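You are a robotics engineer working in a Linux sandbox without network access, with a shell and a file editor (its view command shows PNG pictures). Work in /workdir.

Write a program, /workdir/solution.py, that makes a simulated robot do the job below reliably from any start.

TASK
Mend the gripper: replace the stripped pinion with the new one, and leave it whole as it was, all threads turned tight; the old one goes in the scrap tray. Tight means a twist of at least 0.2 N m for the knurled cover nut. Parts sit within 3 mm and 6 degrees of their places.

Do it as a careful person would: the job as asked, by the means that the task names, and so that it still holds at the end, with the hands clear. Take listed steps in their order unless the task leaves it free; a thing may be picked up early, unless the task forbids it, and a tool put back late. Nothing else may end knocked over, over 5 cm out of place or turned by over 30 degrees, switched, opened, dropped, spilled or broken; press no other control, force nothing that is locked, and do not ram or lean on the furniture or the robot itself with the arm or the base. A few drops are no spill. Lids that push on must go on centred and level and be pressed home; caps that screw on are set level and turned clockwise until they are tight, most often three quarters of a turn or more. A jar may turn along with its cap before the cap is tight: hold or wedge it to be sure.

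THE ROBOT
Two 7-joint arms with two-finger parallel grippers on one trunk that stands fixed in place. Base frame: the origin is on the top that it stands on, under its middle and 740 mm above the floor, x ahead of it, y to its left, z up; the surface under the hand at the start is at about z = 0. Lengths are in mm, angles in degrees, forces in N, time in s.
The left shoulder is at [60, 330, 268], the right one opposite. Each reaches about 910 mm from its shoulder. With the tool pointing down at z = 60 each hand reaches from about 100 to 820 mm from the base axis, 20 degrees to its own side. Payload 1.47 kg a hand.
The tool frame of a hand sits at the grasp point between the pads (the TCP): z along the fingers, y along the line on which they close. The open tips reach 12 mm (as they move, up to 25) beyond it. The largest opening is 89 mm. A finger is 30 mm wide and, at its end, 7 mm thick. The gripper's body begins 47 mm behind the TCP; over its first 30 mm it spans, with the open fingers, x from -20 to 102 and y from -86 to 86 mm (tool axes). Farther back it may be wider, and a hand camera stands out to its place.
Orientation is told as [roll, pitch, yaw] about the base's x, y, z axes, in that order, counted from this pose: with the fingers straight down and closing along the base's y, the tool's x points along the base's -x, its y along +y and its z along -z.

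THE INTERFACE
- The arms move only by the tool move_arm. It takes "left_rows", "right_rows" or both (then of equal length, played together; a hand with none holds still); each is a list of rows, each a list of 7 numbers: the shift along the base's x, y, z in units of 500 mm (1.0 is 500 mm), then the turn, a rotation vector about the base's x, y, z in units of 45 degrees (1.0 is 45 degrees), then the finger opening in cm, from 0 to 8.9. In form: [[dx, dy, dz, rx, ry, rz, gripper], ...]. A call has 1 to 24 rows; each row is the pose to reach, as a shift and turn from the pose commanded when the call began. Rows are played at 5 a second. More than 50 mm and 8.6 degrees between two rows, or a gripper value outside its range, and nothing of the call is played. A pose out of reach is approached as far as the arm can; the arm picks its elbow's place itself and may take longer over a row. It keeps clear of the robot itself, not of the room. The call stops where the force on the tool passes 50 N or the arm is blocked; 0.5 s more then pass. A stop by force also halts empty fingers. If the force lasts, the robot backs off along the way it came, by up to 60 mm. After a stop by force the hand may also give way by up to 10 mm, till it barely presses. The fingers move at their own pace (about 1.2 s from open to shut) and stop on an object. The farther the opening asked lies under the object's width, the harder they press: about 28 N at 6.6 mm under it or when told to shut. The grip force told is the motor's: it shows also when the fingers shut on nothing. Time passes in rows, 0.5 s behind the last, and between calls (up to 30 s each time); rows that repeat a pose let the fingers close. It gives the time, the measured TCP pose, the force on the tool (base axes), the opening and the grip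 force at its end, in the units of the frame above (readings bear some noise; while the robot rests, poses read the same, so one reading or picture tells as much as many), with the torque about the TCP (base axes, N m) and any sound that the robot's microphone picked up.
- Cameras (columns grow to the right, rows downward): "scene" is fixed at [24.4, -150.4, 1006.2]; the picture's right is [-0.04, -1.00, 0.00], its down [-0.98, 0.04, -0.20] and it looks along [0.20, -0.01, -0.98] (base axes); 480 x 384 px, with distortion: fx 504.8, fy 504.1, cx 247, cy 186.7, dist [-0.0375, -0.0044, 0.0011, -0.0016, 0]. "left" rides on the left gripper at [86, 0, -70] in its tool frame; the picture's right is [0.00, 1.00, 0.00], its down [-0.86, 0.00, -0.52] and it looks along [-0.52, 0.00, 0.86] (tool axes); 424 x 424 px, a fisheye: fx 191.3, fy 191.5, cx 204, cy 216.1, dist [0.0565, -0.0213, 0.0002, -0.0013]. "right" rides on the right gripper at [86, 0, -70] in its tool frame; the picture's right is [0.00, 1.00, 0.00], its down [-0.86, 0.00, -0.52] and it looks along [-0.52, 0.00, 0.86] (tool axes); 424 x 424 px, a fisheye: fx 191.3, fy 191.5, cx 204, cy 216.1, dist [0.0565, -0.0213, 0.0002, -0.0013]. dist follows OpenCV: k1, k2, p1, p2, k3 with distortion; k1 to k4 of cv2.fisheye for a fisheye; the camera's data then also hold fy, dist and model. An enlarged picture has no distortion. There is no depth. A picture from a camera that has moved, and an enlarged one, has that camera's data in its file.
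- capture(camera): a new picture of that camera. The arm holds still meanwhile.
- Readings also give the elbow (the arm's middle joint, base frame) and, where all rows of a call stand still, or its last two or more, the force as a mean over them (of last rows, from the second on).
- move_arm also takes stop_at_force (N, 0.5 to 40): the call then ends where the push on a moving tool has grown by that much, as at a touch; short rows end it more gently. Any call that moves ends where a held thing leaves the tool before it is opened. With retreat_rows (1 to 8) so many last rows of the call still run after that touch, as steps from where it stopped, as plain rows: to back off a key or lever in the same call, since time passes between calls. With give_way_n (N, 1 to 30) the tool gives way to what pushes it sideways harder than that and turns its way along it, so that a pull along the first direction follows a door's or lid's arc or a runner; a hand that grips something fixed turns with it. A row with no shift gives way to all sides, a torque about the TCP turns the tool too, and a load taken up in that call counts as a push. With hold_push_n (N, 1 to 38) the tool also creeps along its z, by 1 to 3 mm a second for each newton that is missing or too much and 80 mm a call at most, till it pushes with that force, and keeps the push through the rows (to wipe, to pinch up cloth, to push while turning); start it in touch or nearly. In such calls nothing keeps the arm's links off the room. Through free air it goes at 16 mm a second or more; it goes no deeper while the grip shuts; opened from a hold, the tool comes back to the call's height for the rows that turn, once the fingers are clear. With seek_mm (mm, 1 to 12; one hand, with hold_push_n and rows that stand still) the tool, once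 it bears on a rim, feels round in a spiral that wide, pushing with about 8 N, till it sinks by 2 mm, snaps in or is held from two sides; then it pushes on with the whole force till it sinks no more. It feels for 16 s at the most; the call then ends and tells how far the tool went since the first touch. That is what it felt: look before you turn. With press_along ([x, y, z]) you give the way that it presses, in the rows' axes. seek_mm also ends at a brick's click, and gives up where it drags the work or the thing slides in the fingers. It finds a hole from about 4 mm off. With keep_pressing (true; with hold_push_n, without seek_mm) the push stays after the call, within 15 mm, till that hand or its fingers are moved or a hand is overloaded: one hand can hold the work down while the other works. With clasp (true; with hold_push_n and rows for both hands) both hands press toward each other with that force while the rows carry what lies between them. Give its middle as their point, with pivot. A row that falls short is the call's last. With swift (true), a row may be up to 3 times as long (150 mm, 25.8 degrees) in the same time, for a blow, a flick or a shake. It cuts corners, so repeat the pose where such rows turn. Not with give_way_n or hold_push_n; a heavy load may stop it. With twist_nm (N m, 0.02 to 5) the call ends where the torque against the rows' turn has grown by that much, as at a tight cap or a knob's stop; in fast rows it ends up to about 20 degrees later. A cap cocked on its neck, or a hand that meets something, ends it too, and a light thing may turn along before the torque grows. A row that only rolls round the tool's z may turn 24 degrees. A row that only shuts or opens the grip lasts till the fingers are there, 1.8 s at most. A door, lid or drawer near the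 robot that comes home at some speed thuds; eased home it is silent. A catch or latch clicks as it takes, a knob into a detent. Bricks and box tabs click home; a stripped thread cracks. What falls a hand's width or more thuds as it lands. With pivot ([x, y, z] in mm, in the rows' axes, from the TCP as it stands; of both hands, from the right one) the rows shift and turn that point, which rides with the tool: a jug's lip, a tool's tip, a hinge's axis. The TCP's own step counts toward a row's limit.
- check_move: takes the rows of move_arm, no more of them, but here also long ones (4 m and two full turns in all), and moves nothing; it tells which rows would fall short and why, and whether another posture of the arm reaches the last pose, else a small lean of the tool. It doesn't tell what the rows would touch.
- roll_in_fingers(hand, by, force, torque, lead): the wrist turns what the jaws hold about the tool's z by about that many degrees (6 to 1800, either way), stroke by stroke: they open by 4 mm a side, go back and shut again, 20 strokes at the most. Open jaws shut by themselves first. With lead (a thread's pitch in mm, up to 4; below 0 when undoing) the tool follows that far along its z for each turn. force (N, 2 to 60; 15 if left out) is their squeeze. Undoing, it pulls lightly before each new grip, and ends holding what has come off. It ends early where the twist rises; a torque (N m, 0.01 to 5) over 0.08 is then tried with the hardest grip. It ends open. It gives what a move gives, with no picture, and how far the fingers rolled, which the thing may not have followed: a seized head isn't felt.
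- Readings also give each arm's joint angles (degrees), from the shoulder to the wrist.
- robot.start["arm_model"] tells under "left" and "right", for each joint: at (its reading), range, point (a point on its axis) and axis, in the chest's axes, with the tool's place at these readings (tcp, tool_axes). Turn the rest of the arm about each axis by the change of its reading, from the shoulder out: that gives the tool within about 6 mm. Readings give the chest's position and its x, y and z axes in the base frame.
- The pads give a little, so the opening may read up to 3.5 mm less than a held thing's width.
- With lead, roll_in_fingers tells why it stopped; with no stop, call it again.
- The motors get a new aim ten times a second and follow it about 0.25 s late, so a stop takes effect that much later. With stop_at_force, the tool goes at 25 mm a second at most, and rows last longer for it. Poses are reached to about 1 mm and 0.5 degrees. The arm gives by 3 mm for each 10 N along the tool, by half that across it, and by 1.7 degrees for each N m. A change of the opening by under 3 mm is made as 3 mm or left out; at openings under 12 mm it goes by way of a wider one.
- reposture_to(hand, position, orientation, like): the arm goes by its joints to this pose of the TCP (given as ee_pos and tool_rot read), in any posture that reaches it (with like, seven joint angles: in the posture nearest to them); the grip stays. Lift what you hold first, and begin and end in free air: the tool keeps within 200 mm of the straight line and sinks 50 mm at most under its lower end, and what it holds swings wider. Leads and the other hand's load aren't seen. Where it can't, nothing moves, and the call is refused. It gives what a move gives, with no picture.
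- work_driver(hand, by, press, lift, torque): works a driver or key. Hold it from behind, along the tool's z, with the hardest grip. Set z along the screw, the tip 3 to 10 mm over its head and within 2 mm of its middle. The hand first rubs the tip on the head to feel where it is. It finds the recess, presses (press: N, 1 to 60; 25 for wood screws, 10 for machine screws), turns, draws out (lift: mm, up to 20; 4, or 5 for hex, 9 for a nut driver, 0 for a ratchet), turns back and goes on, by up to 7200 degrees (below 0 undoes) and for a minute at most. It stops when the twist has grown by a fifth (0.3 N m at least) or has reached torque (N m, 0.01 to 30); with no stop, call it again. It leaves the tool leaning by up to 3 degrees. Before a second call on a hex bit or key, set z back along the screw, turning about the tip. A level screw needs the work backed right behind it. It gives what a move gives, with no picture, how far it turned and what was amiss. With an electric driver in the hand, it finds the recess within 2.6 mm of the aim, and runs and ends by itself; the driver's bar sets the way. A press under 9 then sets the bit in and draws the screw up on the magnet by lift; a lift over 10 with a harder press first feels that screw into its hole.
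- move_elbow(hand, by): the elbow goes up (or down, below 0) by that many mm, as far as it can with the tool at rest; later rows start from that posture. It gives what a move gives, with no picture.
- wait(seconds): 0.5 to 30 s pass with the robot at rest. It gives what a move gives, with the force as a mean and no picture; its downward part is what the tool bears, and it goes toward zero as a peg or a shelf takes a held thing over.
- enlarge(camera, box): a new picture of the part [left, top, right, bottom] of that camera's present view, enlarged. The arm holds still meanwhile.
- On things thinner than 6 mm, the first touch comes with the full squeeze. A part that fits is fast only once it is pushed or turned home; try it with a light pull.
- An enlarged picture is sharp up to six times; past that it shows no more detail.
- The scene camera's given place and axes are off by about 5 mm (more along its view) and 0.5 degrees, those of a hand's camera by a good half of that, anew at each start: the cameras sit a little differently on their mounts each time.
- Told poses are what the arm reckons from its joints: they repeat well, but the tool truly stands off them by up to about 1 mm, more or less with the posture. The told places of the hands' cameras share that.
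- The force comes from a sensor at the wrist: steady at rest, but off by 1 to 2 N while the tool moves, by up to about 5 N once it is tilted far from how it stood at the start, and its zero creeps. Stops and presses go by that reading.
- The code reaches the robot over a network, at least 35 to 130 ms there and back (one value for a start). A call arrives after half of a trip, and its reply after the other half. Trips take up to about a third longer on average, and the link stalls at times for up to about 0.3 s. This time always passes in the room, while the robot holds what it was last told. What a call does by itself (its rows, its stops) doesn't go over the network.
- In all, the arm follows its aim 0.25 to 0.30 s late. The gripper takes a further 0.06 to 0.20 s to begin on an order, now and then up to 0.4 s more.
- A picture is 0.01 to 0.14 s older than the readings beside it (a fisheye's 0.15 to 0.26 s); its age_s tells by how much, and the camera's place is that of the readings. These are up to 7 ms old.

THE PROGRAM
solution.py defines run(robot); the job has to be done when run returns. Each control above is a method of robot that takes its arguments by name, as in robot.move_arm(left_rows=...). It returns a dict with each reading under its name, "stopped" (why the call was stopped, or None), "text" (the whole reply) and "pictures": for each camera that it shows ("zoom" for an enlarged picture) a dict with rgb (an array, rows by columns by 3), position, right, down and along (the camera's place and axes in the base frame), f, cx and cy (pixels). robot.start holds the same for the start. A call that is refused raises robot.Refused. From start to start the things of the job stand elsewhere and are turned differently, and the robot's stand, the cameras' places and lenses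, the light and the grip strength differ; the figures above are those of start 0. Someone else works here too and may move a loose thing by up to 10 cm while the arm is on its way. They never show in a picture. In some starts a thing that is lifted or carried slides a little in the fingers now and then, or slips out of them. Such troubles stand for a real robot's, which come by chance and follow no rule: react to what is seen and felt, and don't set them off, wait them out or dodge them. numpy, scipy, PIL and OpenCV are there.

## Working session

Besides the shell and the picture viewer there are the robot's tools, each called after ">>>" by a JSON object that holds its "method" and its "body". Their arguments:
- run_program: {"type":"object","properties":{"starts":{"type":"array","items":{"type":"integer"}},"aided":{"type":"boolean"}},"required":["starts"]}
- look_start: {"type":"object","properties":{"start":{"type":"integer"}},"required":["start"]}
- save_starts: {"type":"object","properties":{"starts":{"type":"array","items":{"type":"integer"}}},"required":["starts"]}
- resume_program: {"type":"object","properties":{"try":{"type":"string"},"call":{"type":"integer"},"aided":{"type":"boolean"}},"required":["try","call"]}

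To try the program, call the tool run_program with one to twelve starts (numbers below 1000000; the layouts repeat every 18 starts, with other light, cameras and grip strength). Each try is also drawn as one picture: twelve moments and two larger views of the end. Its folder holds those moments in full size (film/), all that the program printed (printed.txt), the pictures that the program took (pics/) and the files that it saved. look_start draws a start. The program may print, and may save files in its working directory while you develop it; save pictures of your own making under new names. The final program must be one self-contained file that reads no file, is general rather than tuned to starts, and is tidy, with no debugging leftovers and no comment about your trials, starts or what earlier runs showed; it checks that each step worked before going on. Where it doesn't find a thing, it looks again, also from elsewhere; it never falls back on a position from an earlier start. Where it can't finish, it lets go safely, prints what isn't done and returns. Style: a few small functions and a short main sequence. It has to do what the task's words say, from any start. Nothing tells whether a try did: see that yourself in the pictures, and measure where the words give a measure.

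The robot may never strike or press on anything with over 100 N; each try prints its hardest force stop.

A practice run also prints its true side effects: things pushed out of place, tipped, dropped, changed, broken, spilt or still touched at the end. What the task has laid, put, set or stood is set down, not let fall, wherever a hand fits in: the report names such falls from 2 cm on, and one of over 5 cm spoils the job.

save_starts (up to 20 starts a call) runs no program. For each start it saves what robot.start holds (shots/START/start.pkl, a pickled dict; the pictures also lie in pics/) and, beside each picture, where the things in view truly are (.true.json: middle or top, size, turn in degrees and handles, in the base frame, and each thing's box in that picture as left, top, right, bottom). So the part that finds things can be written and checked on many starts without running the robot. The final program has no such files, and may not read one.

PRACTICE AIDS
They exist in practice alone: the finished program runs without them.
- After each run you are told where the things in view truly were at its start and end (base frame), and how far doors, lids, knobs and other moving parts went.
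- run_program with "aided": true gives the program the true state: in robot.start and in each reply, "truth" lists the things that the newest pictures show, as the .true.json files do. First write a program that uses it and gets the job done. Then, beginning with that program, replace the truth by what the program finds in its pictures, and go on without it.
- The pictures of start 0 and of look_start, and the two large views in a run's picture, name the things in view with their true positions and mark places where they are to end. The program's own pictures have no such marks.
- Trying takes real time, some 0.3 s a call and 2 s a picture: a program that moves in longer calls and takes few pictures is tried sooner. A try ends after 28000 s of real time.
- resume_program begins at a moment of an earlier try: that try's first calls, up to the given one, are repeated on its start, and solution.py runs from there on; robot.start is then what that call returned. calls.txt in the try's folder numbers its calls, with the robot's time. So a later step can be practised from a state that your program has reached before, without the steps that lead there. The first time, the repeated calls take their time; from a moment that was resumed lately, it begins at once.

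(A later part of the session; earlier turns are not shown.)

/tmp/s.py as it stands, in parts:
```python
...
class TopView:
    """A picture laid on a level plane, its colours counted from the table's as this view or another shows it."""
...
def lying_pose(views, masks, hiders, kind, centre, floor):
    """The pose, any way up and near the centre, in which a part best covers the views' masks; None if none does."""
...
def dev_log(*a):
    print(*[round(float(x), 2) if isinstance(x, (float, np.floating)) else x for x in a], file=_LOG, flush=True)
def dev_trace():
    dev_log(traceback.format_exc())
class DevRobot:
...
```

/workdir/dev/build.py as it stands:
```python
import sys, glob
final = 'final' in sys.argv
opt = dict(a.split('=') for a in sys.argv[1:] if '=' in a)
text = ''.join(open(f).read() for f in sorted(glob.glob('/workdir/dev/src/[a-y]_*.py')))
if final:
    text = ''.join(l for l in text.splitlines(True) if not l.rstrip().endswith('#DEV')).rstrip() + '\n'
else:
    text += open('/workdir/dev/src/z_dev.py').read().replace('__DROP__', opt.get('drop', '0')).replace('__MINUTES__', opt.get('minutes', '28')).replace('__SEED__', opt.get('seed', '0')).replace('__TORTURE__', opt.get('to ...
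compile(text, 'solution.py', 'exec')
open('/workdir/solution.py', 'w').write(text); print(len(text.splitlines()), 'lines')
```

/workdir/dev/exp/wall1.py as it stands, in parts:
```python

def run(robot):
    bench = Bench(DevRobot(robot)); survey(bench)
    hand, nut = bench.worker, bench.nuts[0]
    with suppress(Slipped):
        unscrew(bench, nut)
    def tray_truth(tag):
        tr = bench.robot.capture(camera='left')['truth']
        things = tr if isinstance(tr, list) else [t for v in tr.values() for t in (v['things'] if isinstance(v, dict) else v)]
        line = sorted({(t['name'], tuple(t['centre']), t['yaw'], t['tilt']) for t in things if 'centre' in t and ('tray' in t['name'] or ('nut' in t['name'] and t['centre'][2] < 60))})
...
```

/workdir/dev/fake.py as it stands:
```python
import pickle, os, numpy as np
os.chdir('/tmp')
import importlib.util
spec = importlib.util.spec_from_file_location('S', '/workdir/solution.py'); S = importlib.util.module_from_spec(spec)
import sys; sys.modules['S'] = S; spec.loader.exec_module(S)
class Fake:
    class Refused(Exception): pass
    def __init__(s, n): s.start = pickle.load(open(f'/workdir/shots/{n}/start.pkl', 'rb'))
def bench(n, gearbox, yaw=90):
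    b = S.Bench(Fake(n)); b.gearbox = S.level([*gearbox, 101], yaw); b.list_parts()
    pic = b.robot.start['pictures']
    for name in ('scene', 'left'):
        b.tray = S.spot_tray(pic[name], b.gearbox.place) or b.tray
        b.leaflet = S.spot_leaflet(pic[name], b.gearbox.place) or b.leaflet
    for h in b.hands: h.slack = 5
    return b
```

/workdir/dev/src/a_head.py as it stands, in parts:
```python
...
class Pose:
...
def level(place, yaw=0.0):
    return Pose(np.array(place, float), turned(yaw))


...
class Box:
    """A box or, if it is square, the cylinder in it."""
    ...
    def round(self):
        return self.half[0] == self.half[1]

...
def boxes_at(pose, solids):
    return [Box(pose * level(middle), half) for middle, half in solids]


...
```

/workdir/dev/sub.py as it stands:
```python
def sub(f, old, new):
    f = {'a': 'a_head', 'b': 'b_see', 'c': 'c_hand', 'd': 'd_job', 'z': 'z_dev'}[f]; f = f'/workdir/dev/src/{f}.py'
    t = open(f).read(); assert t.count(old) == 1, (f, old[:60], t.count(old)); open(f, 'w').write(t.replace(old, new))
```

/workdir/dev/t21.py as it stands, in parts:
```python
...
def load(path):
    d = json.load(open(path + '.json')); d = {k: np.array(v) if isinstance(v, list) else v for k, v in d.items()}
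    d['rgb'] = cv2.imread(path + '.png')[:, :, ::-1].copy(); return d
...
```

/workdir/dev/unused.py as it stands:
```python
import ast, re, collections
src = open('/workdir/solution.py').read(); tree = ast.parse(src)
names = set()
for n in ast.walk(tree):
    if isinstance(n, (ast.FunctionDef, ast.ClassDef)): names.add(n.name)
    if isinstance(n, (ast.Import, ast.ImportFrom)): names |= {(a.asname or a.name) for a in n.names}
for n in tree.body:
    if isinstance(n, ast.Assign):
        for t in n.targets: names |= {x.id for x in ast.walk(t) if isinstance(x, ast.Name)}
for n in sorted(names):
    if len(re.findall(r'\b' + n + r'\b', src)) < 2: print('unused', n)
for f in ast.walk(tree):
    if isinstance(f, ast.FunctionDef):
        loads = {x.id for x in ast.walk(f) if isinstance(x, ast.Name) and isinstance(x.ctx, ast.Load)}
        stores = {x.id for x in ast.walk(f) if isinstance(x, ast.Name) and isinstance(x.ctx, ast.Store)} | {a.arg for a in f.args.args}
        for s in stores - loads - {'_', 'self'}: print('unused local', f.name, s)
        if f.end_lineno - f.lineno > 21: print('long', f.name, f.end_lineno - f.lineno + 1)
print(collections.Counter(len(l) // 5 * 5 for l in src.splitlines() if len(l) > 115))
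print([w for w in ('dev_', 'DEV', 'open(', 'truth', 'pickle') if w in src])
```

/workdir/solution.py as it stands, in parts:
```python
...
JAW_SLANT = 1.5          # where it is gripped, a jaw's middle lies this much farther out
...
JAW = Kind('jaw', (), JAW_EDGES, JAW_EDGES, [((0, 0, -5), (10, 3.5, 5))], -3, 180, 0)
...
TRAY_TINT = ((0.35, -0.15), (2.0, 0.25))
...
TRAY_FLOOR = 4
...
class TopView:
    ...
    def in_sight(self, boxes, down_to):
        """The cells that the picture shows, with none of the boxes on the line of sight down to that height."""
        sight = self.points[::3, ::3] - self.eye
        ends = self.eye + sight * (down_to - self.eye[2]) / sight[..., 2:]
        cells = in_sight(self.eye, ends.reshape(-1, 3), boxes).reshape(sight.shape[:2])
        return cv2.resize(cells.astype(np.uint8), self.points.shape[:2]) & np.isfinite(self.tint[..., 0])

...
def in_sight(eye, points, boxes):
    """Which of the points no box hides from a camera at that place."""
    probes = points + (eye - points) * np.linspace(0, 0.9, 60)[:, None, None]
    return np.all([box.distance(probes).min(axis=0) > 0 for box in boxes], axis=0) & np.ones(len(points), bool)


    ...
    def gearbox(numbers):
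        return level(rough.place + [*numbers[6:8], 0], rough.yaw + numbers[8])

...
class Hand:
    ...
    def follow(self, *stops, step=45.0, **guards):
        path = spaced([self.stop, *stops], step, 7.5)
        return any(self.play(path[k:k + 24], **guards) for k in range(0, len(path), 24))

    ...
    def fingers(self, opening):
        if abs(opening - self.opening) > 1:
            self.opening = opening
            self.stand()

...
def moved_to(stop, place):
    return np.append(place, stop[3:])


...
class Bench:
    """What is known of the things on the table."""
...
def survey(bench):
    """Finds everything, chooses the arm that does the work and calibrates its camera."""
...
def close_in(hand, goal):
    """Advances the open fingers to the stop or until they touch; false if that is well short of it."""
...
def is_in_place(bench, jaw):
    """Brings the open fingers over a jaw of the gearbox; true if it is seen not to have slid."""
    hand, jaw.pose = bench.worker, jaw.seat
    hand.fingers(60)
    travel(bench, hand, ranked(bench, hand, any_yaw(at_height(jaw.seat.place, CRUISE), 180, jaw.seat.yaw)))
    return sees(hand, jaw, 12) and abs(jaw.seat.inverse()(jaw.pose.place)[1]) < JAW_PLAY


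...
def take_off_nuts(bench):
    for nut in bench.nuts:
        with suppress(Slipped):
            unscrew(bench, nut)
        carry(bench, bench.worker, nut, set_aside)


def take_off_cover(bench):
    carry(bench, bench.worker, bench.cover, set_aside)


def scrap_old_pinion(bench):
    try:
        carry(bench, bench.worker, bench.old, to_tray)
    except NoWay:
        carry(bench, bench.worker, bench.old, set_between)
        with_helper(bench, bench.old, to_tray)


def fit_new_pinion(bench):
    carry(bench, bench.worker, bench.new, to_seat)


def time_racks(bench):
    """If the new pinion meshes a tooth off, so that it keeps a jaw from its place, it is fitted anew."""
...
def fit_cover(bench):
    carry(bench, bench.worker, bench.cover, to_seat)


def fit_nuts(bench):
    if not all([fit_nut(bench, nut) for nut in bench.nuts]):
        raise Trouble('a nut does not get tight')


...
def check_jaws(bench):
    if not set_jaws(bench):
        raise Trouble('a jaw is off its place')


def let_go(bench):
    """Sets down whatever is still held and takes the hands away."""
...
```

```bash
cd /workdir/dev; sed -n '/^class TopView/,/^def spot_/p' src/b_see.py | head -110; sed -n '/^def in_sight/,/^$/p;/^def densest/,$p' src/b_see.py; ls t*.py | tr '\n' ' '; grep -l "lie" t*.py
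```

```text
class TopView:
    """A picture laid on a level plane, its colours counted from the table's as this view or another shows it."""

    def __init__(self, pic, centre, half=500, cell=2.0, table=None):
        self.points, self.cell, self.eye = grid(centre, half, cell), cell, pic['position']
        colour = sample(log_colour(pic, 0.7), project(pic, self.points))
        sight = self.points - self.eye
        colour[sight @ pic['along'] < 0.45 * np.linalg.norm(sight, axis=-1)] = np.nan
        tint = colour[..., :2] - colour[..., 1:]
        self.table = commonest(tint.reshape(-1, 2)) if table is None else table
        self.tint = tint - self.table

    def cells(self, points):
        """Column and row at which the view shows points off its plane."""
        sight, corner = points - self.eye, self.points[0, 0]
        return (self.eye + sight * (corner - self.eye)[2] / sight[..., 2:] - corner)[..., 1::-1] / self.cell

    def silhouette(self, pieces):
        """The mask of convex pieces, each given by its corners."""
        canvas = np.zeros(self.points.shape[:2], np.uint8)
        for corners in pieces:
            cv2.fillConvexPoly(canvas, cv2.convexHull((16 * self.cells(corners)).astype(np.int32)), 1, shift=4)
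        return canvas

    def in_sight(self, boxes, down_to):
        """The cells that the picture shows, with none of the boxes on the line of sight down to that height."""
        sight = self.points[::3, ::3] - self.eye
        ends = self.eye + sight * (down_to - self.eye[2]) / sight[..., 2:]
        cells = in_sight(self.eye, ends.reshape(-1, 3), boxes).reshape(sight.shape[:2])
        return cv2.resize(cells.astype(np.uint8), self.points.shape[:2]) & np.isfinite(self.tint[..., 0])

    def mask(self, tint):
        return ((self.tint > tint[0]) & (self.tint < tint[1])).all(axis=-1)

    def hulls(self, tint, thinnest=8):
        """The convex outlines of the patches of that tint, the largest first."""
        size = round(thinnest / self.cell) | 1
        brush = cv2.getStructuringElement(cv2.MORPH_ELLIPSE, (size, size))
        mask = cv2.morphologyEx(self.mask(tint).astype(np.uint8), cv2.MORPH_OPEN, brush)
        contours = cv2.findContours(mask, cv2.RETR_EXTERNAL, cv2.CHAIN_APPROX_SIMPLE)[0]
        hulls = [cv2.convexHull(contour)[:, 0] for contour in sorted(contours, key=cv2.contourArea, reverse=True)]
        return [self.points[hull[:, 1], hull[:, 0], :2].astype(np.float32) for hull in hulls]

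    def patches(self, tint, half, least, most):
        """Poses, with y along the long side, of the patches of that tint whose size is within these factors."""
        found = []
        for hull in self.hulls(tint):
            middle, sides, angle = cv2.minAreaRect(hull)
            factors = np.sort(sides) / 2 / half[:2]
            if least < factors.min() and factors.max() < most:
                found.append(level([*middle, self.points[0, 0, 2]], angle + 90 * (sides[0] > sides[1])))
        return found


def spot_gearbox(pic, centre):
def in_sight(eye, points, boxes):
    """Which of the points no box hides from a camera at that place."""
    probes = points + (eye - points) * np.linspace(0, 0.9, 60)[:, None, None]
    return np.all([box.distance(probes).min(axis=0) > 0 for box in boxes], axis=0) & np.ones(len(points), bool)

def densest(views, masks, size, places):
    """Of the places, the one at which the views' masks show most of a thing of that size; None if they show little."""
    places = np.resize(places, (len(places) // 100 + 1, 100, 3))
    blurred = [cv2.GaussianBlur(mask.astype(np.float32), (0, 0), size / 4 / views[0].cell) for mask in masks]
    votes = np.nan_to_num([sample(mask, view.cells(places)).ravel() for view, mask in zip(views, blurred)])
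    best = np.sqrt(votes).sum(axis=0).argmax()
    dev_log('DENSEST', places.reshape(-1, 3)[best], votes[:, best])  #DEV
    return places.reshape(-1, 3)[best] if np.sort(votes[:, best])[-2] > 0.25 else None


def lying_pose(views, masks, hiders, kind, centre, floor):
    """The pose, any way up and near the centre, in which a part best covers the views' masks; None if none does."""
    def pose(numbers):
        turn = Rotation.from_euler('ZYZ', numbers[3:], degrees=True)
        free = Pose(centre + numbers[:3] - turn.apply(kind.bulk[0]), turn)
        return level(max(floor - kind.lowest(free), 0) * UP) * free

    def overlaps(pose):
        """For each view, how many cells of the part lie on the mask and how many are in sight beside it."""
        corners = [pose(piece) for piece in kind.pieces]
        shapes = [view.silhouette(corners) for view in views]
        return np.array([[cv2.countNonZero(a & b) for a, b in zip(shapes, cells)] for cells in (masks, blanks)])

    def misfit(numbers):
        guess = pose(numbers)
        hits, misses = overlaps(guess)
        oddness = min(kind.lowest(guess) - floor, 5) + min(guess.tilt, 100) / 40
        return (0.45 * misses - 0.55 * hits).mean() * views[0].cell ** 2 + 0.1 * kind.half[1] * oddness

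    blanks = [(view.in_sight(hiders, centre[2]) & (mask == 0)).astype(np.uint8) for view, mask in zip(views, masks)]
    shifts = [(-0.9 * kind.half[1], 0.9 * kind.half[1])] * 3
    fits = [differential_evolution(misfit, [*shifts, (-200, 200), tilts, (-100, 100)],
                                   maxiter=80, popsize=10, tol=0.002, polish=False, seed=1)
            for tilts in ((-10, 45), (45, 135), (135, 190))]
    best = pose(min(fits, key=lambda fit: fit.fun).x)
    hits, misses = overlaps(best)
    dev_lying(views, masks, kind, best, hits / (hits + misses + 1), centre, floor, hiders, [fit.fun for fit in fits])  #DEV
    return best if (hits > 1.5 * misses + 500).sum() > 1 else None


def calibrate(pics, rough):
    """The hand camera's true mounting and the gearbox's pose, from views of it at several yaws."""
    fits = [measure(pic, CLOSED, rough, reach=10, depth=6, swing=2) for pic in pics]
    views = [(pic, edge_pixels(pic, CLOSED.outline, pose, 0.5))
             for pic, (pose, score) in zip(pics, fits) if score > GOOD_FIT]
    if len(views) < 3:
        raise Trouble('the gearbox does not show clearly from close by')

    def gearbox(numbers):
        return level(rough.place + [*numbers[6:8], 0], rough.yaw + numbers[8])

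    def residuals(numbers, scale):
        errors = [misses(remounted(pic, numbers[:6]), CLOSED.outline, gearbox(numbers), edges) for pic, edges in views]
        return np.append(np.arcsinh(np.concatenate(errors) / scale), numbers[:6] / [2, 2, 2, 0.2, 0.2, 0.2])

    numbers = np.zeros(9)
    for scale in (2.0, 0.25):
        numbers = least_squares(residuals, numbers, args=(scale,)).x
    return numbers[:6], gearbox(numbers)


t1.py t10.py t11.py t12.py t13.py t14.py t15.py t16.py t17.py t18.py t19.py t2.py t20.py t21.py t22.py t23.py t24.py t25.py t26.py t3.py t4.py t5.py t6.py t7.py t8.py t9.py t1.py
t18.py
t3.py
```

```bash
cd /workdir/runs; python3 -c "
import cv2, numpy as np
fs=['046_start3/lie013','046_start3/lie029','046_start1/lie013','046_start14/lie013','046_start14/lie030']
ims=[cv2.imread(f+'.jpg') for f in fs]
w=max(i.shape[1] for i in ims)
im=np.vstack([np.pad(i,((0,0),(0,w-i.shape[1]),(0,0))) for i in ims])
cv2.imwrite('/workdir/dev/m046.png',cv2.resize(im,None,fx=0.8,fy=0.8))"
```

```text
(no output)
```

View /workdir/dev/m046.png

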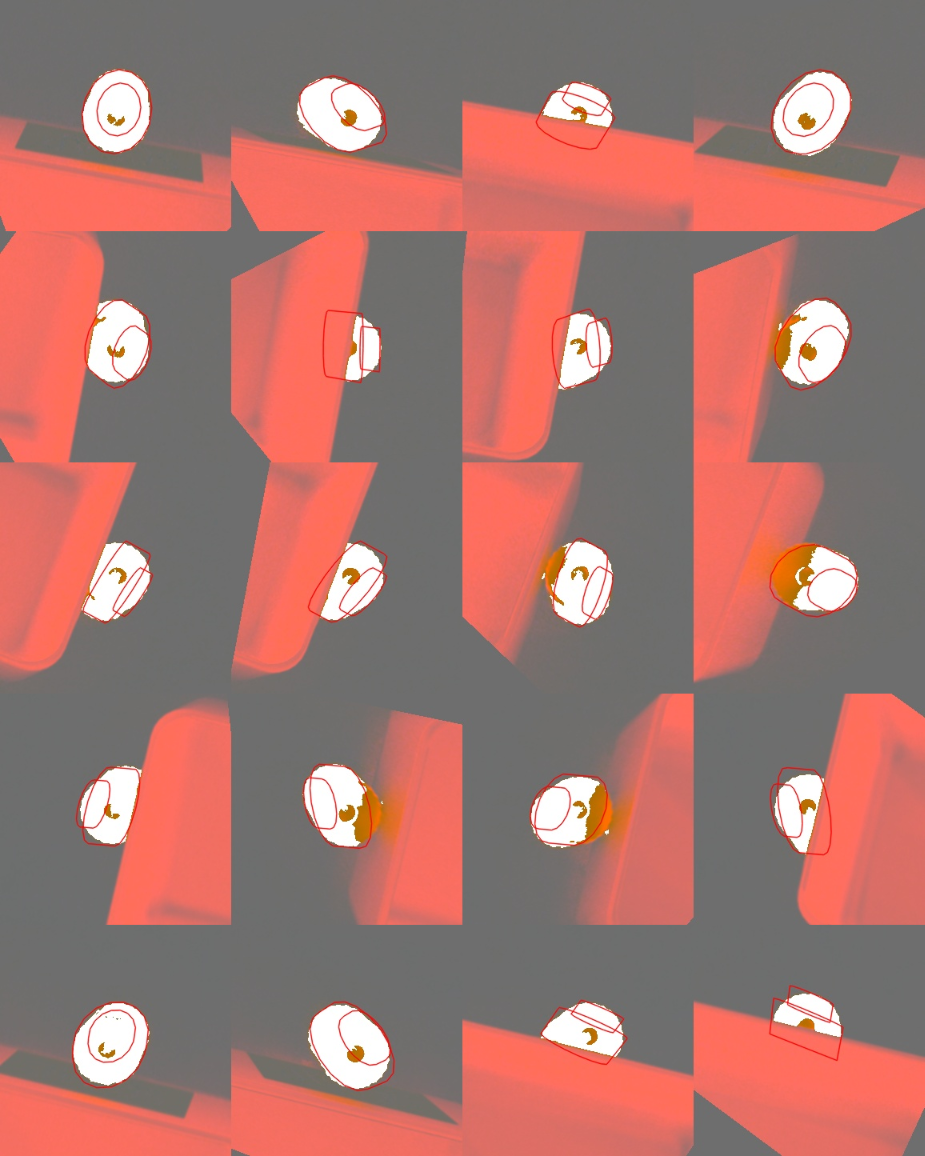

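```bash
cd /workdir/dev; cat > t27.py <<'EOF'
from fake import *
R = S.Rotation
def views_of(d):
    out = []
    for v in d['views']:
        view = S.TopView.__new__(S.TopView); n = v['tint'].shape[0]
        view.tint, view.eye, view.cell = v['tint'].astype(np.float32), v['eye'], v['cell']
        x, y = np.meshgrid(np.arange(n) * v['cell'], np.arange(n) * v['cell'], indexing='ij')
        view.points = v['corner'] + np.stack([x, y, 0 * x], -1); out.append(view)
    return out
cases = [('046_start3/lie013', (522, 119, -100), 0), ('046_start3/lie029', (524, 117, -100), 0), ('046_start1/lie013', (231, 318, -111), 0),
         ('046_start1/lie038', (227, 314, -111), 0), ('046_start14/lie013', (344, 36, -103), 0), ('046_start14/lie030', (351, 41, -103), 0),
         ('043_start165/lie055', (520, 120, -100), 180)]
rng = np.random.default_rng(0)
for name, (x, y, yaw), tilt in cases:
    d = pickle.load(open(f'/workdir/runs/{name}.pkl', 'rb')); views = views_of(d)
    hiders = [S.Box(S.Pose(p, R.from_quat(q)), h) for (p, q), h in d['hiders']]
    line = []
    for err in ([0, 0], [-3, -1], [2, 3]):
        walls = S.boxes_at(S.level([x + err[0], y + err[1], 14], yaw - 90), S.TRAY_WALLS)
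        pose = S.lying_pose(views, d['masks'], hiders + walls, S.NUT, d['centre'], d['floor'])
        line.append(pose and (pose([0, 0, -7.5]).round().tolist(), round(pose.tilt)))
    print(name, 'true tilt', tilt, line, flush=True)
EOF
python3 t27.py
```

```text
046_start3/lie013 true tilt 0 [([463.0, 129.0, 9.0], 6), ([461.0, 129.0, 14.0], 137), ([463.0, 129.0, 9.0], 5)]
046_start3/lie029 true tilt 0 [([537.0, 193.0, 13.0], 147), ([536.0, 191.0, 9.0], 8), ([536.0, 194.0, 15.0], 131)]
046_start1/lie013 true tilt 0 [([256.0, 389.0, 9.0], 8), ([258.0, 391.0, 11.0], 45), ([257.0, 391.0, 15.0], 132)]
046_start1/lie038 true tilt 0 [([283.0, 292.0, 8.0], 8), ([285.0, 291.0, 11.0], 41), ([283.0, 292.0, 8.0], 7)]
046_start14/lie013 true tilt 0 [([327.0, -37.0, 8.0], 5), ([325.0, -39.0, 14.0], 143), ([326.0, -40.0, 11.0], 46)]
046_start14/lie030 true tilt 0 [([293.0, 56.0, 9.0], 8), ([291.0, 54.0, 15.0], 130), ([293.0, 56.0, 9.0], 6)]
043_start165/lie055 true tilt 180 [([500.0, 47.0, 9.0], 172), ([500.0, 47.0, 9.0], 172), ([500.0, 47.0, 9.0], 175)]
```

```bash
cd /workdir/dev; cat > e22.py <<'EOF'
from sub import sub
sub('b', """    blanks = [(view.in_sight(hiders, centre[2]) & (mask == 0)).astype(np.uint8) for view, mask in zip(views, masks)]
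""", """    walls = [(view.tint[..., 0] > TRAY_TINT[0][0]) & (floor < TRAY_FLOOR) for view in views]    # may hide the part
    blanks = [(view.in_sight(hiders, centre[2]) & ~wall & (mask == 0)).astype(np.uint8)
              for view, wall, mask in zip(views, walls, masks)]
""")
EOF
python3 e22.py; python3 build.py; cp ../solution.py /tmp/new_dev.py; cp final_046.py ../solution.py
cat > t28.py <<'EOF'
import pickle, os, sys, glob, numpy as np, importlib.util
os.chdir('/tmp')
def module(name, path):
    spec = importlib.util.spec_from_file_location(name, path); m = importlib.util.module_from_spec(spec); sys.modules[name] = m; spec.loader.exec_module(m); return m
N, O = module('N', '/tmp/new_dev.py'), module('O', '/workdir/dev/final_046.py')
N.dev_lying = lambda *a: None
def fit(S, d):
    views = []
    for v in d['views']:
        view = S.TopView.__new__(S.TopView); n = v['tint'].shape[0]
        view.tint, view.eye, view.cell = v['tint'].astype(np.float32), v['eye'], v['cell']
        x, y = np.meshgrid(np.arange(n) * v['cell'], np.arange(n) * v['cell'], indexing='ij')
        view.points = v['corner'] + np.stack([x, y, 0 * x], -1); views.append(view)
    hiders = [S.Box(S.Pose(p, S.Rotation.from_quat(q)), h) for (p, q), h in d['hiders']]
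    kind = {k.name: k for k in (S.NUT, S.COVER, S.NEW_PINION, S.OLD_PINION)}[d['kind']]
    pose = S.lying_pose(views, d['masks'], hiders, kind, d['centre'], d['floor'])
    return pose and (pose([0, 0, -kind.height / 2]).round().tolist(), round(pose.tilt))
for name in sys.argv[1:]:
    d = pickle.load(open(name, 'rb'))
    red = max((v['tint'][..., 0] > 0.35).mean() for v in d['views'])
    if red < 0.02 or d['floor']: continue
    print(name[14:], d['kind'], 'old', fit(O, d), 'new', fit(N, d), d['truth'], flush=True)
EOF
R=/workdir/runs; ls $R/*/lie*.pkl | wc -l
(timeout 280 python3 t28.py $R/046_*/lie*.pkl $R/043_*/lie*.pkl > /tmp/a.txt 2>&1 &  timeout 280 python3 t28.py $(ls $R/03[0-9]_*/lie*.pkl | sort -r) > /tmp/b.txt 2>&1; wait); cat /tmp/a.txt /tmp/b.txt
```

```text
1773 lines
129
046_start1/lie013.pkl nut old ([258.0, 392.0, 13.0], 89) new ([256.0, 388.0, 9.0], 9) TRUE [257.0, 389.0] top 15.0 yaw -102.0 tilt 0
046_start1/lie014.pkl nut old ([258.0, 393.0, 15.0], 132) new ([257.0, 390.0, 9.0], 7) TRUE [257.0, 391.0] top 15.0 yaw -100.0 tilt 0
046_start1/lie017.pkl nut old ([421.0, 406.0, 12.0], 52) new ([421.0, 406.0, 12.0], 52) TRUE [422.0, 405.0] top 26.0 yaw -104.0 tilt 48
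046_start1/lie038.pkl nut old ([285.0, 291.0, 11.0], 41) new ([283.0, 292.0, 9.0], 6) TRUE [283.0, 292.0] top 15.0 yaw 170.0 tilt 0
046_start14/lie013.pkl nut old ([326.0, -42.0, 13.0], 90) new ([327.0, -37.0, 8.0], 6) TRUE [326.0, -38.0] top 15.0 yaw -92.0 tilt 0
046_start14/lie030.pkl nut old ([289.0, 57.0, 15.0], 126) new ([293.0, 56.0, 8.0], 6) TRUE [292.0, 56.0] top 15.0 yaw 20.0 tilt 0
046_start3/lie013.pkl nut old ([461.0, 130.0, 14.0], 139) new ([463.0, 129.0, 8.0], 6) TRUE [462.0, 129.0] top 15.0 yaw 158.0 tilt 0
046_start3/lie029.pkl nut old ([536.0, 195.0, 14.0], 135) new ([537.0, 191.0, 8.0], 6) TRUE [536.0, 192.0] top 15.0 yaw 136.0 tilt 0
046_start3/lie030.pkl nut old ([532.0, 186.0, 15.0], 129) new ([533.0, 183.0, 8.0], 7) TRUE [533.0, 183.0] top 15.0 yaw 136.0 tilt 0
046_start3/lie033.pkl nut old ([533.0, 186.0, 14.0], 135) new ([534.0, 183.0, 8.0], 6) TRUE [533.0, 183.0] top 15.0 yaw 136.0 tilt 0
043_start165/lie055.pkl nut old ([500.0, 47.0, 9.0], 174) new ([500.0, 47.0, 8.0], 175) 
043_start165/lie062.pkl nut old ([368.0, 83.0, 14.0], 138) new ([366.0, 85.0, 8.0], 4) 
039_start141/lie023.pkl nut old ([352.0, -149.0, 9.0], 175) new ([352.0, -149.0, 9.0], 175) 
039_start134/lie028.pkl new pinion old ([255.0, -31.0, 89.0], 4) new ([256.0, -31.0, 89.0], 3) 
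039_start129/lie020.pkl cover old ([428.0, -120.0, 59.0], 76) new ([427.0, -120.0, 59.0], 76) 
039_start127/lie037.pkl cover old ([305.0, 11.0, 101.0], 33) new ([304.0, 11.0, 101.0], 33) 
039_start127/lie020.pkl nut old ([218.0, 33.0, 9.0], 174) new ([218.0, 33.0, 9.0], 175) 
038_start125/lie029.pkl new pinion old ([255.0, -131.0, 89.0], 2) new ([255.0, -131.0, 89.0], 4) 
037_start71/lie038.pkl stripped pinion old ([308.0, 89.0, 13.0], 0) new ([308.0, 89.0, 13.0], 0) TRUE [308.0, 89.0] top 26.0 yaw -57.0 tilt 0
037_start71/lie028.pkl stripped pinion old ([295.0, -112.0, 94.0], 5) new ([295.0, -112.0, 94.0], 5) TRUE [296.0, -112.0] top 107.0 yaw -86.0 tilt 0
037_start71/lie020.pkl cover old ([258.0, -138.0, 102.0], 20) new ([258.0, -138.0, 102.0], 21) TRUE [257.0, -138.0] top 126.0 yaw -85.0 tilt 19
037_start69/lie033.pkl stripped pinion old ([230.0, 3.0, 94.0], 5) new ([230.0, 3.0, 94.0], 5) TRUE [229.0, 3.0] top 108.0 yaw -59.0 tilt 3
037_start69/lie028.pkl stripped pinion old ([176.0, -50.0, 14.0], 2) new ([176.0, -50.0, 13.0], 1) TRUE [176.0, -50.0] top 26.0 yaw -102.0 tilt 0
037_start69/lie020.pkl cover old ([255.0, -30.0, 91.0], 0) new ([255.0, -30.0, 91.0], 0) TRUE [255.0, -30.0] top 101.0 yaw -90.0 tilt 0
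037_start67/lie047.pkl new pinion old ([342.0, 0.0, 14.0], 3) new ([342.0, 0.0, 14.0], 3) TRUE [342.0, 1.0] top 26.0 yaw -177.0 tilt 0
037_start67/lie037.pkl stripped pinion old ([327.0, -107.0, 86.0], 105) new ([327.0, -106.0, 86.0], 104) TRUE [326.0, -106.0] top 111.0 yaw -169.0 tilt 107
037_start67/lie031.pkl stripped pinion old ([308.0, -89.0, 84.0], 4) new ([308.0, -89.0, 84.0], 4) TRUE [307.0, -89.0] top 96.0 yaw -46.0 tilt 0
037_start67/lie020.pkl cover old ([308.0, -89.0, 91.0], 2) new ([308.0, -89.0, 91.0], 1) TRUE [308.0, -88.0] top 101.0 yaw -45.0 tilt 0
037_start66/lie046.pkl new pinion old ([255.0, -30.0, 94.0], 1) new ([255.0, -30.0, 94.0], 1) TRUE [255.0, -30.0] top 106.0 yaw -143.0 tilt 0
037_start66/lie039.pkl stripped pinion old ([253.0, -44.0, 83.0], 176) new ([253.0, -44.0, 83.0], 176) TRUE [253.0, -43.0] top 99.0 yaw 173.0 tilt 173
037_start66/lie033.pkl stripped pinion old ([247.0, -56.0, 88.0], 6) new ([247.0, -56.0, 89.0], 8) TRUE [247.0, -58.0] top 100.0 yaw -100.0 tilt 0
037_start66/lie020.pkl cover old ([240.0, -86.0, 137.0], 64) new ([240.0, -86.0, 137.0], 64) TRUE [240.0, -86.0] top 193.0 yaw -86.0 tilt 63
037_start61/lie043.pkl new pinion old None new None TRUE [-65.0, 115.0] top 26.0 yaw -26.0 tilt 0
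```

```bash
cd /workdir/dev; python3 build.py final; cp ../solution.py final_047.py; python3 unused.py; python3 build.py
sed 's/^def run(robot):/def wall_test(robot, bench):/; /bench = Bench(DevRobot(robot)); survey(bench)/d' exp/wall1.py > exp/both.py
cat >> exp/both.py <<'EOF'


def jaw_test(robot, bench):
    hand = bench.worker
    def show(tag):
        out = []
        for cam in ('left', 'scene'):
            tr = bench.robot.capture(camera=cam)['truth']
            out += tr if isinstance(tr, list) else [t for v in tr.values() for t in (v['things'] if isinstance(v, dict) else v)]
        line = sorted({(tuple(t['centre']), t['tilt']) for t in out if 'centre' in t and 'jaw' in t['name']})
        print(tag, line); dev_log('TRUTH', tag, line)
    def nudge(jaw, by):
        is_in_place(bench, jaw); start = hand.stop
        close_in(hand, moved_to(start, jaw.seat([0, JAW_SLANT + by, JAW.grip])))
        hand.fingers(0); hand.fingers(60); hand.follow(start); show(f'nudged {by}')
    sign = 1 if bench.gearbox.place[0] < 280 else -1
    try:
        take_off_nuts(bench); take_off_cover(bench); scrap_old_pinion(bench)
        nudge(bench.jaws[0], 5 * sign)
        fit_new_pinion(bench); show('fitted'); time_racks(bench); show('timed')
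        fit_cover(bench); fit_nuts(bench)
        nudge(bench.jaws[1], -5 * sign)
        check_jaws(bench); show('checked')
    except (Trouble, robot.Refused) as trouble:
        dev_trace(); print('failed', trouble)
    let_go(bench)


def run(robot):
    bench = Bench(DevRobot(robot)); survey(bench)
    place = bench.gearbox.place
    (wall_test if place[0] > 340 or place[1] > 0 else jaw_test)(robot, bench)
EOF
cat exp/both.py >> ../solution.py; python3 -m py_compile ../solution.py
```

```text
1602 lines
unused __call__
unused __mul__
unused run
long lying_pose 29
long leaning_grips 27
Counter({115: 26, 120: 2})
[]
1773 lines
```

>>> {"method": "run_program", "body": {"starts": [3,1,2,5], "aided": true}}

```text
start 3: the program ran to its end; ended at 429 s after 315 calls; force stops 0; side effects: none; picture: runs/047_start3/film.png
truly, at the start (base frame, mm): gripper jaw middle [348.0, -102.0, 105.0], turned -90.0 degrees; gripper jaw middle [362.0, -158.0, 105.0], turned 90.0 degrees; new pinion middle [171.0, -173.0, 13.0], turned 30.0 degrees; gear cover middle [355.0, -130.0, 91.0], turned -90.0 degrees; knurled cover nut middle [308.0, -130.0, 93.0], turned -90.0 degrees; knurled cover nut middle [402.0, -130.0, 93.0], turned -90.0 degrees; stripped pinion middle [355.0, -130.0, 83.0], turned -90.0 degrees; scrap top [521.0, 120.0, 4.0], turned -101.0 degrees; scrap tray middle [521.0, 120.0, 14.0], turned -101.0 degrees; leaflet middle [586.0, -210.0, 133.0], turned -103.0 degrees
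truly, at the end (base frame, mm): gripper jaw middle [348.0, -102.0, 105.0], turned -90.0 degrees; gripper jaw middle [362.0, -158.0, 105.0], turned 90.0 degrees; new pinion middle [171.0, -173.0, 13.0], turned 30.0 degrees; gear cover middle [355.0, -130.0, 91.0], turned -90.0 degrees; knurled cover nut middle [308.0, -130.0, 93.0], turned -90.0 degrees; knurled cover nut middle [542.0, 217.0, 8.0], turned 88.0 degrees; stripped pinion middle [355.0, -130.0, 83.0], turned -90.0 degrees; scrap top [525.0, 119.0, 4.0], turned -100.0 degrees
pushed [('knurled cover nut', (462.0, 127.0, 8.0), 158.0, 0), ('scrap tray', (523.0, 119.0, 14.0), -100.0, 0)]
recovered after 186 s [('knurled cover nut', (355.0, 89.0, 8.0), 135.0, 0), ('scrap tray', (525.0, 119.0, 14.0), -100.0, 0)]
failed 270 the left hand finds no way there

start 1: the program ran to its end; ended at 615 s after 493 calls; force stops 0; side effects: none; picture: runs/047_start1/film.png
truly, at the start (base frame, mm): gripper jaw middle [298.0, 48.0, 105.0], turned -90.0 degrees; gripper jaw middle [312.0, -8.0, 105.0], turned 90.0 degrees; new pinion middle [428.0, -300.0, 13.0], turned 108.0 degrees; gear cover middle [305.0, 20.0, 91.0], turned -90.0 degrees; knurled cover nut middle [258.0, 20.0, 93.0], turned -90.0 degrees; knurled cover nut middle [352.0, 20.0, 93.0], turned -90.0 degrees; stripped pinion middle [305.0, 20.0, 83.0], turned -90.0 degrees; scrap top [232.0, 322.0, 4.0], turned -111.0 degrees; leaflet middle [554.0, -18.0, 133.0], turned -80.0 degrees; scrap tray middle [232.0, 322.0, 14.0], turned -111.0 degrees
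truly, at the end (base frame, mm): gripper jaw middle [298.0, 48.0, 105.0], turned -90.0 degrees; gripper jaw middle [312.0, -8.0, 105.0], turned 90.0 degrees; new pinion middle [428.0, -300.0, 13.0], turned 108.0 degrees; gear cover middle [305.0, 20.0, 91.0], turned -90.0 degrees; knurled cover nut middle [445.0, 300.0, 8.0], turned -118.0 degrees; knurled cover nut middle [352.0, 20.0, 93.0], turned -90.0 degrees; stripped pinion middle [305.0, 20.0, 83.0], turned -90.0 degrees; scrap top [225.0, 318.0, 4.0], turned -111.0 degrees
pushed [('knurled cover nut', (256.0, 390.0, 8.0), -122.0, 0), ('scrap tray', (231.0, 319.0, 14.0), -111.0, 0)]
recovered after 192 s [('knurled cover nut', (426.0, 420.0, 8.0), -179.0, 0), ('scrap tray', (230.0, 316.0, 14.0), -110.0, 0)]
pushed [('knurled cover nut', (285.0, 298.0, 8.0), 148.0, 0), ('scrap tray', (227.0, 317.0, 14.0), -110.0, 0)]
recovered after 176 s [('knurled cover nut', (445.0, 300.0, 8.0), -118.0, 0), ('scrap tray', (225.0, 318.0, 14.0), -111.0, 0)]

start 2: the program ran to its end; ended at 1124 s after 863 calls; force stops 0; side effects: none; picture: runs/047_start2/film.png
truly, at the start (base frame, mm): gripper jaw middle [298.0, -52.0, 105.0], turned -90.0 degrees; gripper jaw middle [312.0, -108.0, 105.0], turned 90.0 degrees; new pinion middle [189.0, -214.0, 13.0], turned 69.0 degrees; gear cover middle [305.0, -80.0, 91.0], turned -90.0 degrees; knurled cover nut middle [258.0, -80.0, 93.0], turned -90.0 degrees; knurled cover nut middle [352.0, -80.0, 93.0], turned -90.0 degrees; stripped pinion middle [305.0, -80.0, 83.0], turned -90.0 degrees; scrap top [228.0, 182.0, 4.0], turned -69.0 degrees; leaflet middle [559.0, -22.0, 133.0], turned -87.0 degrees; scrap tray middle [228.0, 182.0, 14.0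], turned -69.0 degrees
truly, at the end (base frame, mm): gripper jaw middle [298.0, -51.0, 105.0], turned -90.0 degrees; gripper jaw middle [312.0, -108.0, 105.0], turned 90.0 degrees; new pinion middle [305.0, -80.0, 83.0], turned -70.0 degrees; gear cover middle [305.0, -79.0, 91.0], turned -90.0 degrees; knurled cover nut middle [258.0, -80.0, 93.0], turned 157.0 degrees; knurled cover nut middle [352.0, -80.0, 93.0], turned 161.0 degrees; stripped pinion middle [228.0, 180.0, 17.0], turned -44.0 degrees; scrap top [228.0, 182.0, 4.0], turned -69.0 degrees
nudged -5 [((298.0, -52.0, 105.0), 0), ((312.0, -102.0, 105.0), 0)]
fitted [((298.0, -52.0, 105.0), 0), ((313.0, -102.0, 105.0), 0)]
timed [((298.0, -51.0, 105.0), 0), ((312.0, -108.0, 105.0), 0)]
nudged 5 [((298.0, -47.0, 105.0), 0), ((313.0, -111.0, 105.0), 0)]
checked [((298.0, -51.0, 105.0), 0), ((312.0, -108.0, 105.0), 0)]

start 5: the program ran to its end; ended at 1109 s after 883 calls; force stops 0; side effects: none; picture: runs/047_start5/film.png
truly, at the start (base frame, mm): gripper jaw middle [248.0, -2.0, 105.0], turned -90.0 degrees; gripper jaw middle [262.0, -58.0, 105.0], turned 90.0 degrees; new pinion middle [112.0, -169.0, 13.0], turned -113.0 degrees; gear cover middle [255.0, -30.0, 91.0], turned -90.0 degrees; knurled cover nut middle [208.0, -30.0, 93.0], turned -90.0 degrees; knurled cover nut middle [302.0, -30.0, 93.0], turned -90.0 degrees; stripped pinion middle [255.0, -30.0, 83.0], turned -90.0 degrees; scrap top [204.0, 147.0, 4.0], turned 164.0 degrees; leaflet middle [495.0, -43.0, 133.0], turned -94.0 degrees; scrap tray middle [204.0, 147.0, 14.0], turned 164.0 degrees
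truly, at the end (base frame, mm): gripper jaw middle [248.0, -2.0, 105.0], turned -90.0 degrees; gripper jaw middle [263.0, -57.0, 105.0], turned 90.0 degrees; new pinion middle [255.0, -30.0, 83.0], turned -133.0 degrees; gear cover middle [255.0, -31.0, 91.0], turned -90.0 degrees; knurled cover nut middle [208.0, -30.0, 93.0], turned -22.0 degrees; knurled cover nut middle [302.0, -30.0, 93.0], turned -170.0 degrees; stripped pinion middle [197.0, 141.0, 17.0], turned -118.0 degrees; scrap top [204.0, 147.0, 4.0], turned 164.0 degrees
nudged 5 [((248.0, -2.0, 105.0), 0), ((262.0, -64.0, 105.0), 0)]
fitted [((248.0, -2.0, 105.0), 0), ((262.0, -64.0, 105.0), 0)]
timed [((247.0, -3.0, 105.0), 0), ((263.0, -58.0, 105.0), 0)]
The nut slipped out of the fingers.
nudged -5 [((247.0, -6.0, 105.0), 0), ((263.0, -56.0, 105.0), 0)]
checked [((248.0, -2.0, 105.0), 0), ((263.0, -57.0, 105.0), 0)]
```

```bash
cd /workdir/dev; grep -A4 Traceback ../runs/047_start3/log.txt | head -6; cp final_047.py ../solution.py; python3 -m py_compile ../solution.py && echo compiled; grep -nE "dev_|DEV|pickle|truth|open\(|np\.load|imread" ../solution.py; wc -l ../solution.py
```

```text
Traceback (most recent call last):
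  File "solution.py", line 1796, in wall_test
    goal = travel(bench, hand, stops, hover=40)
  File "solution.py", line 962, in travel
    raise NoWay(f'the {hand.side} hand finds no way there')
compiled
1602 ../solution.py
```

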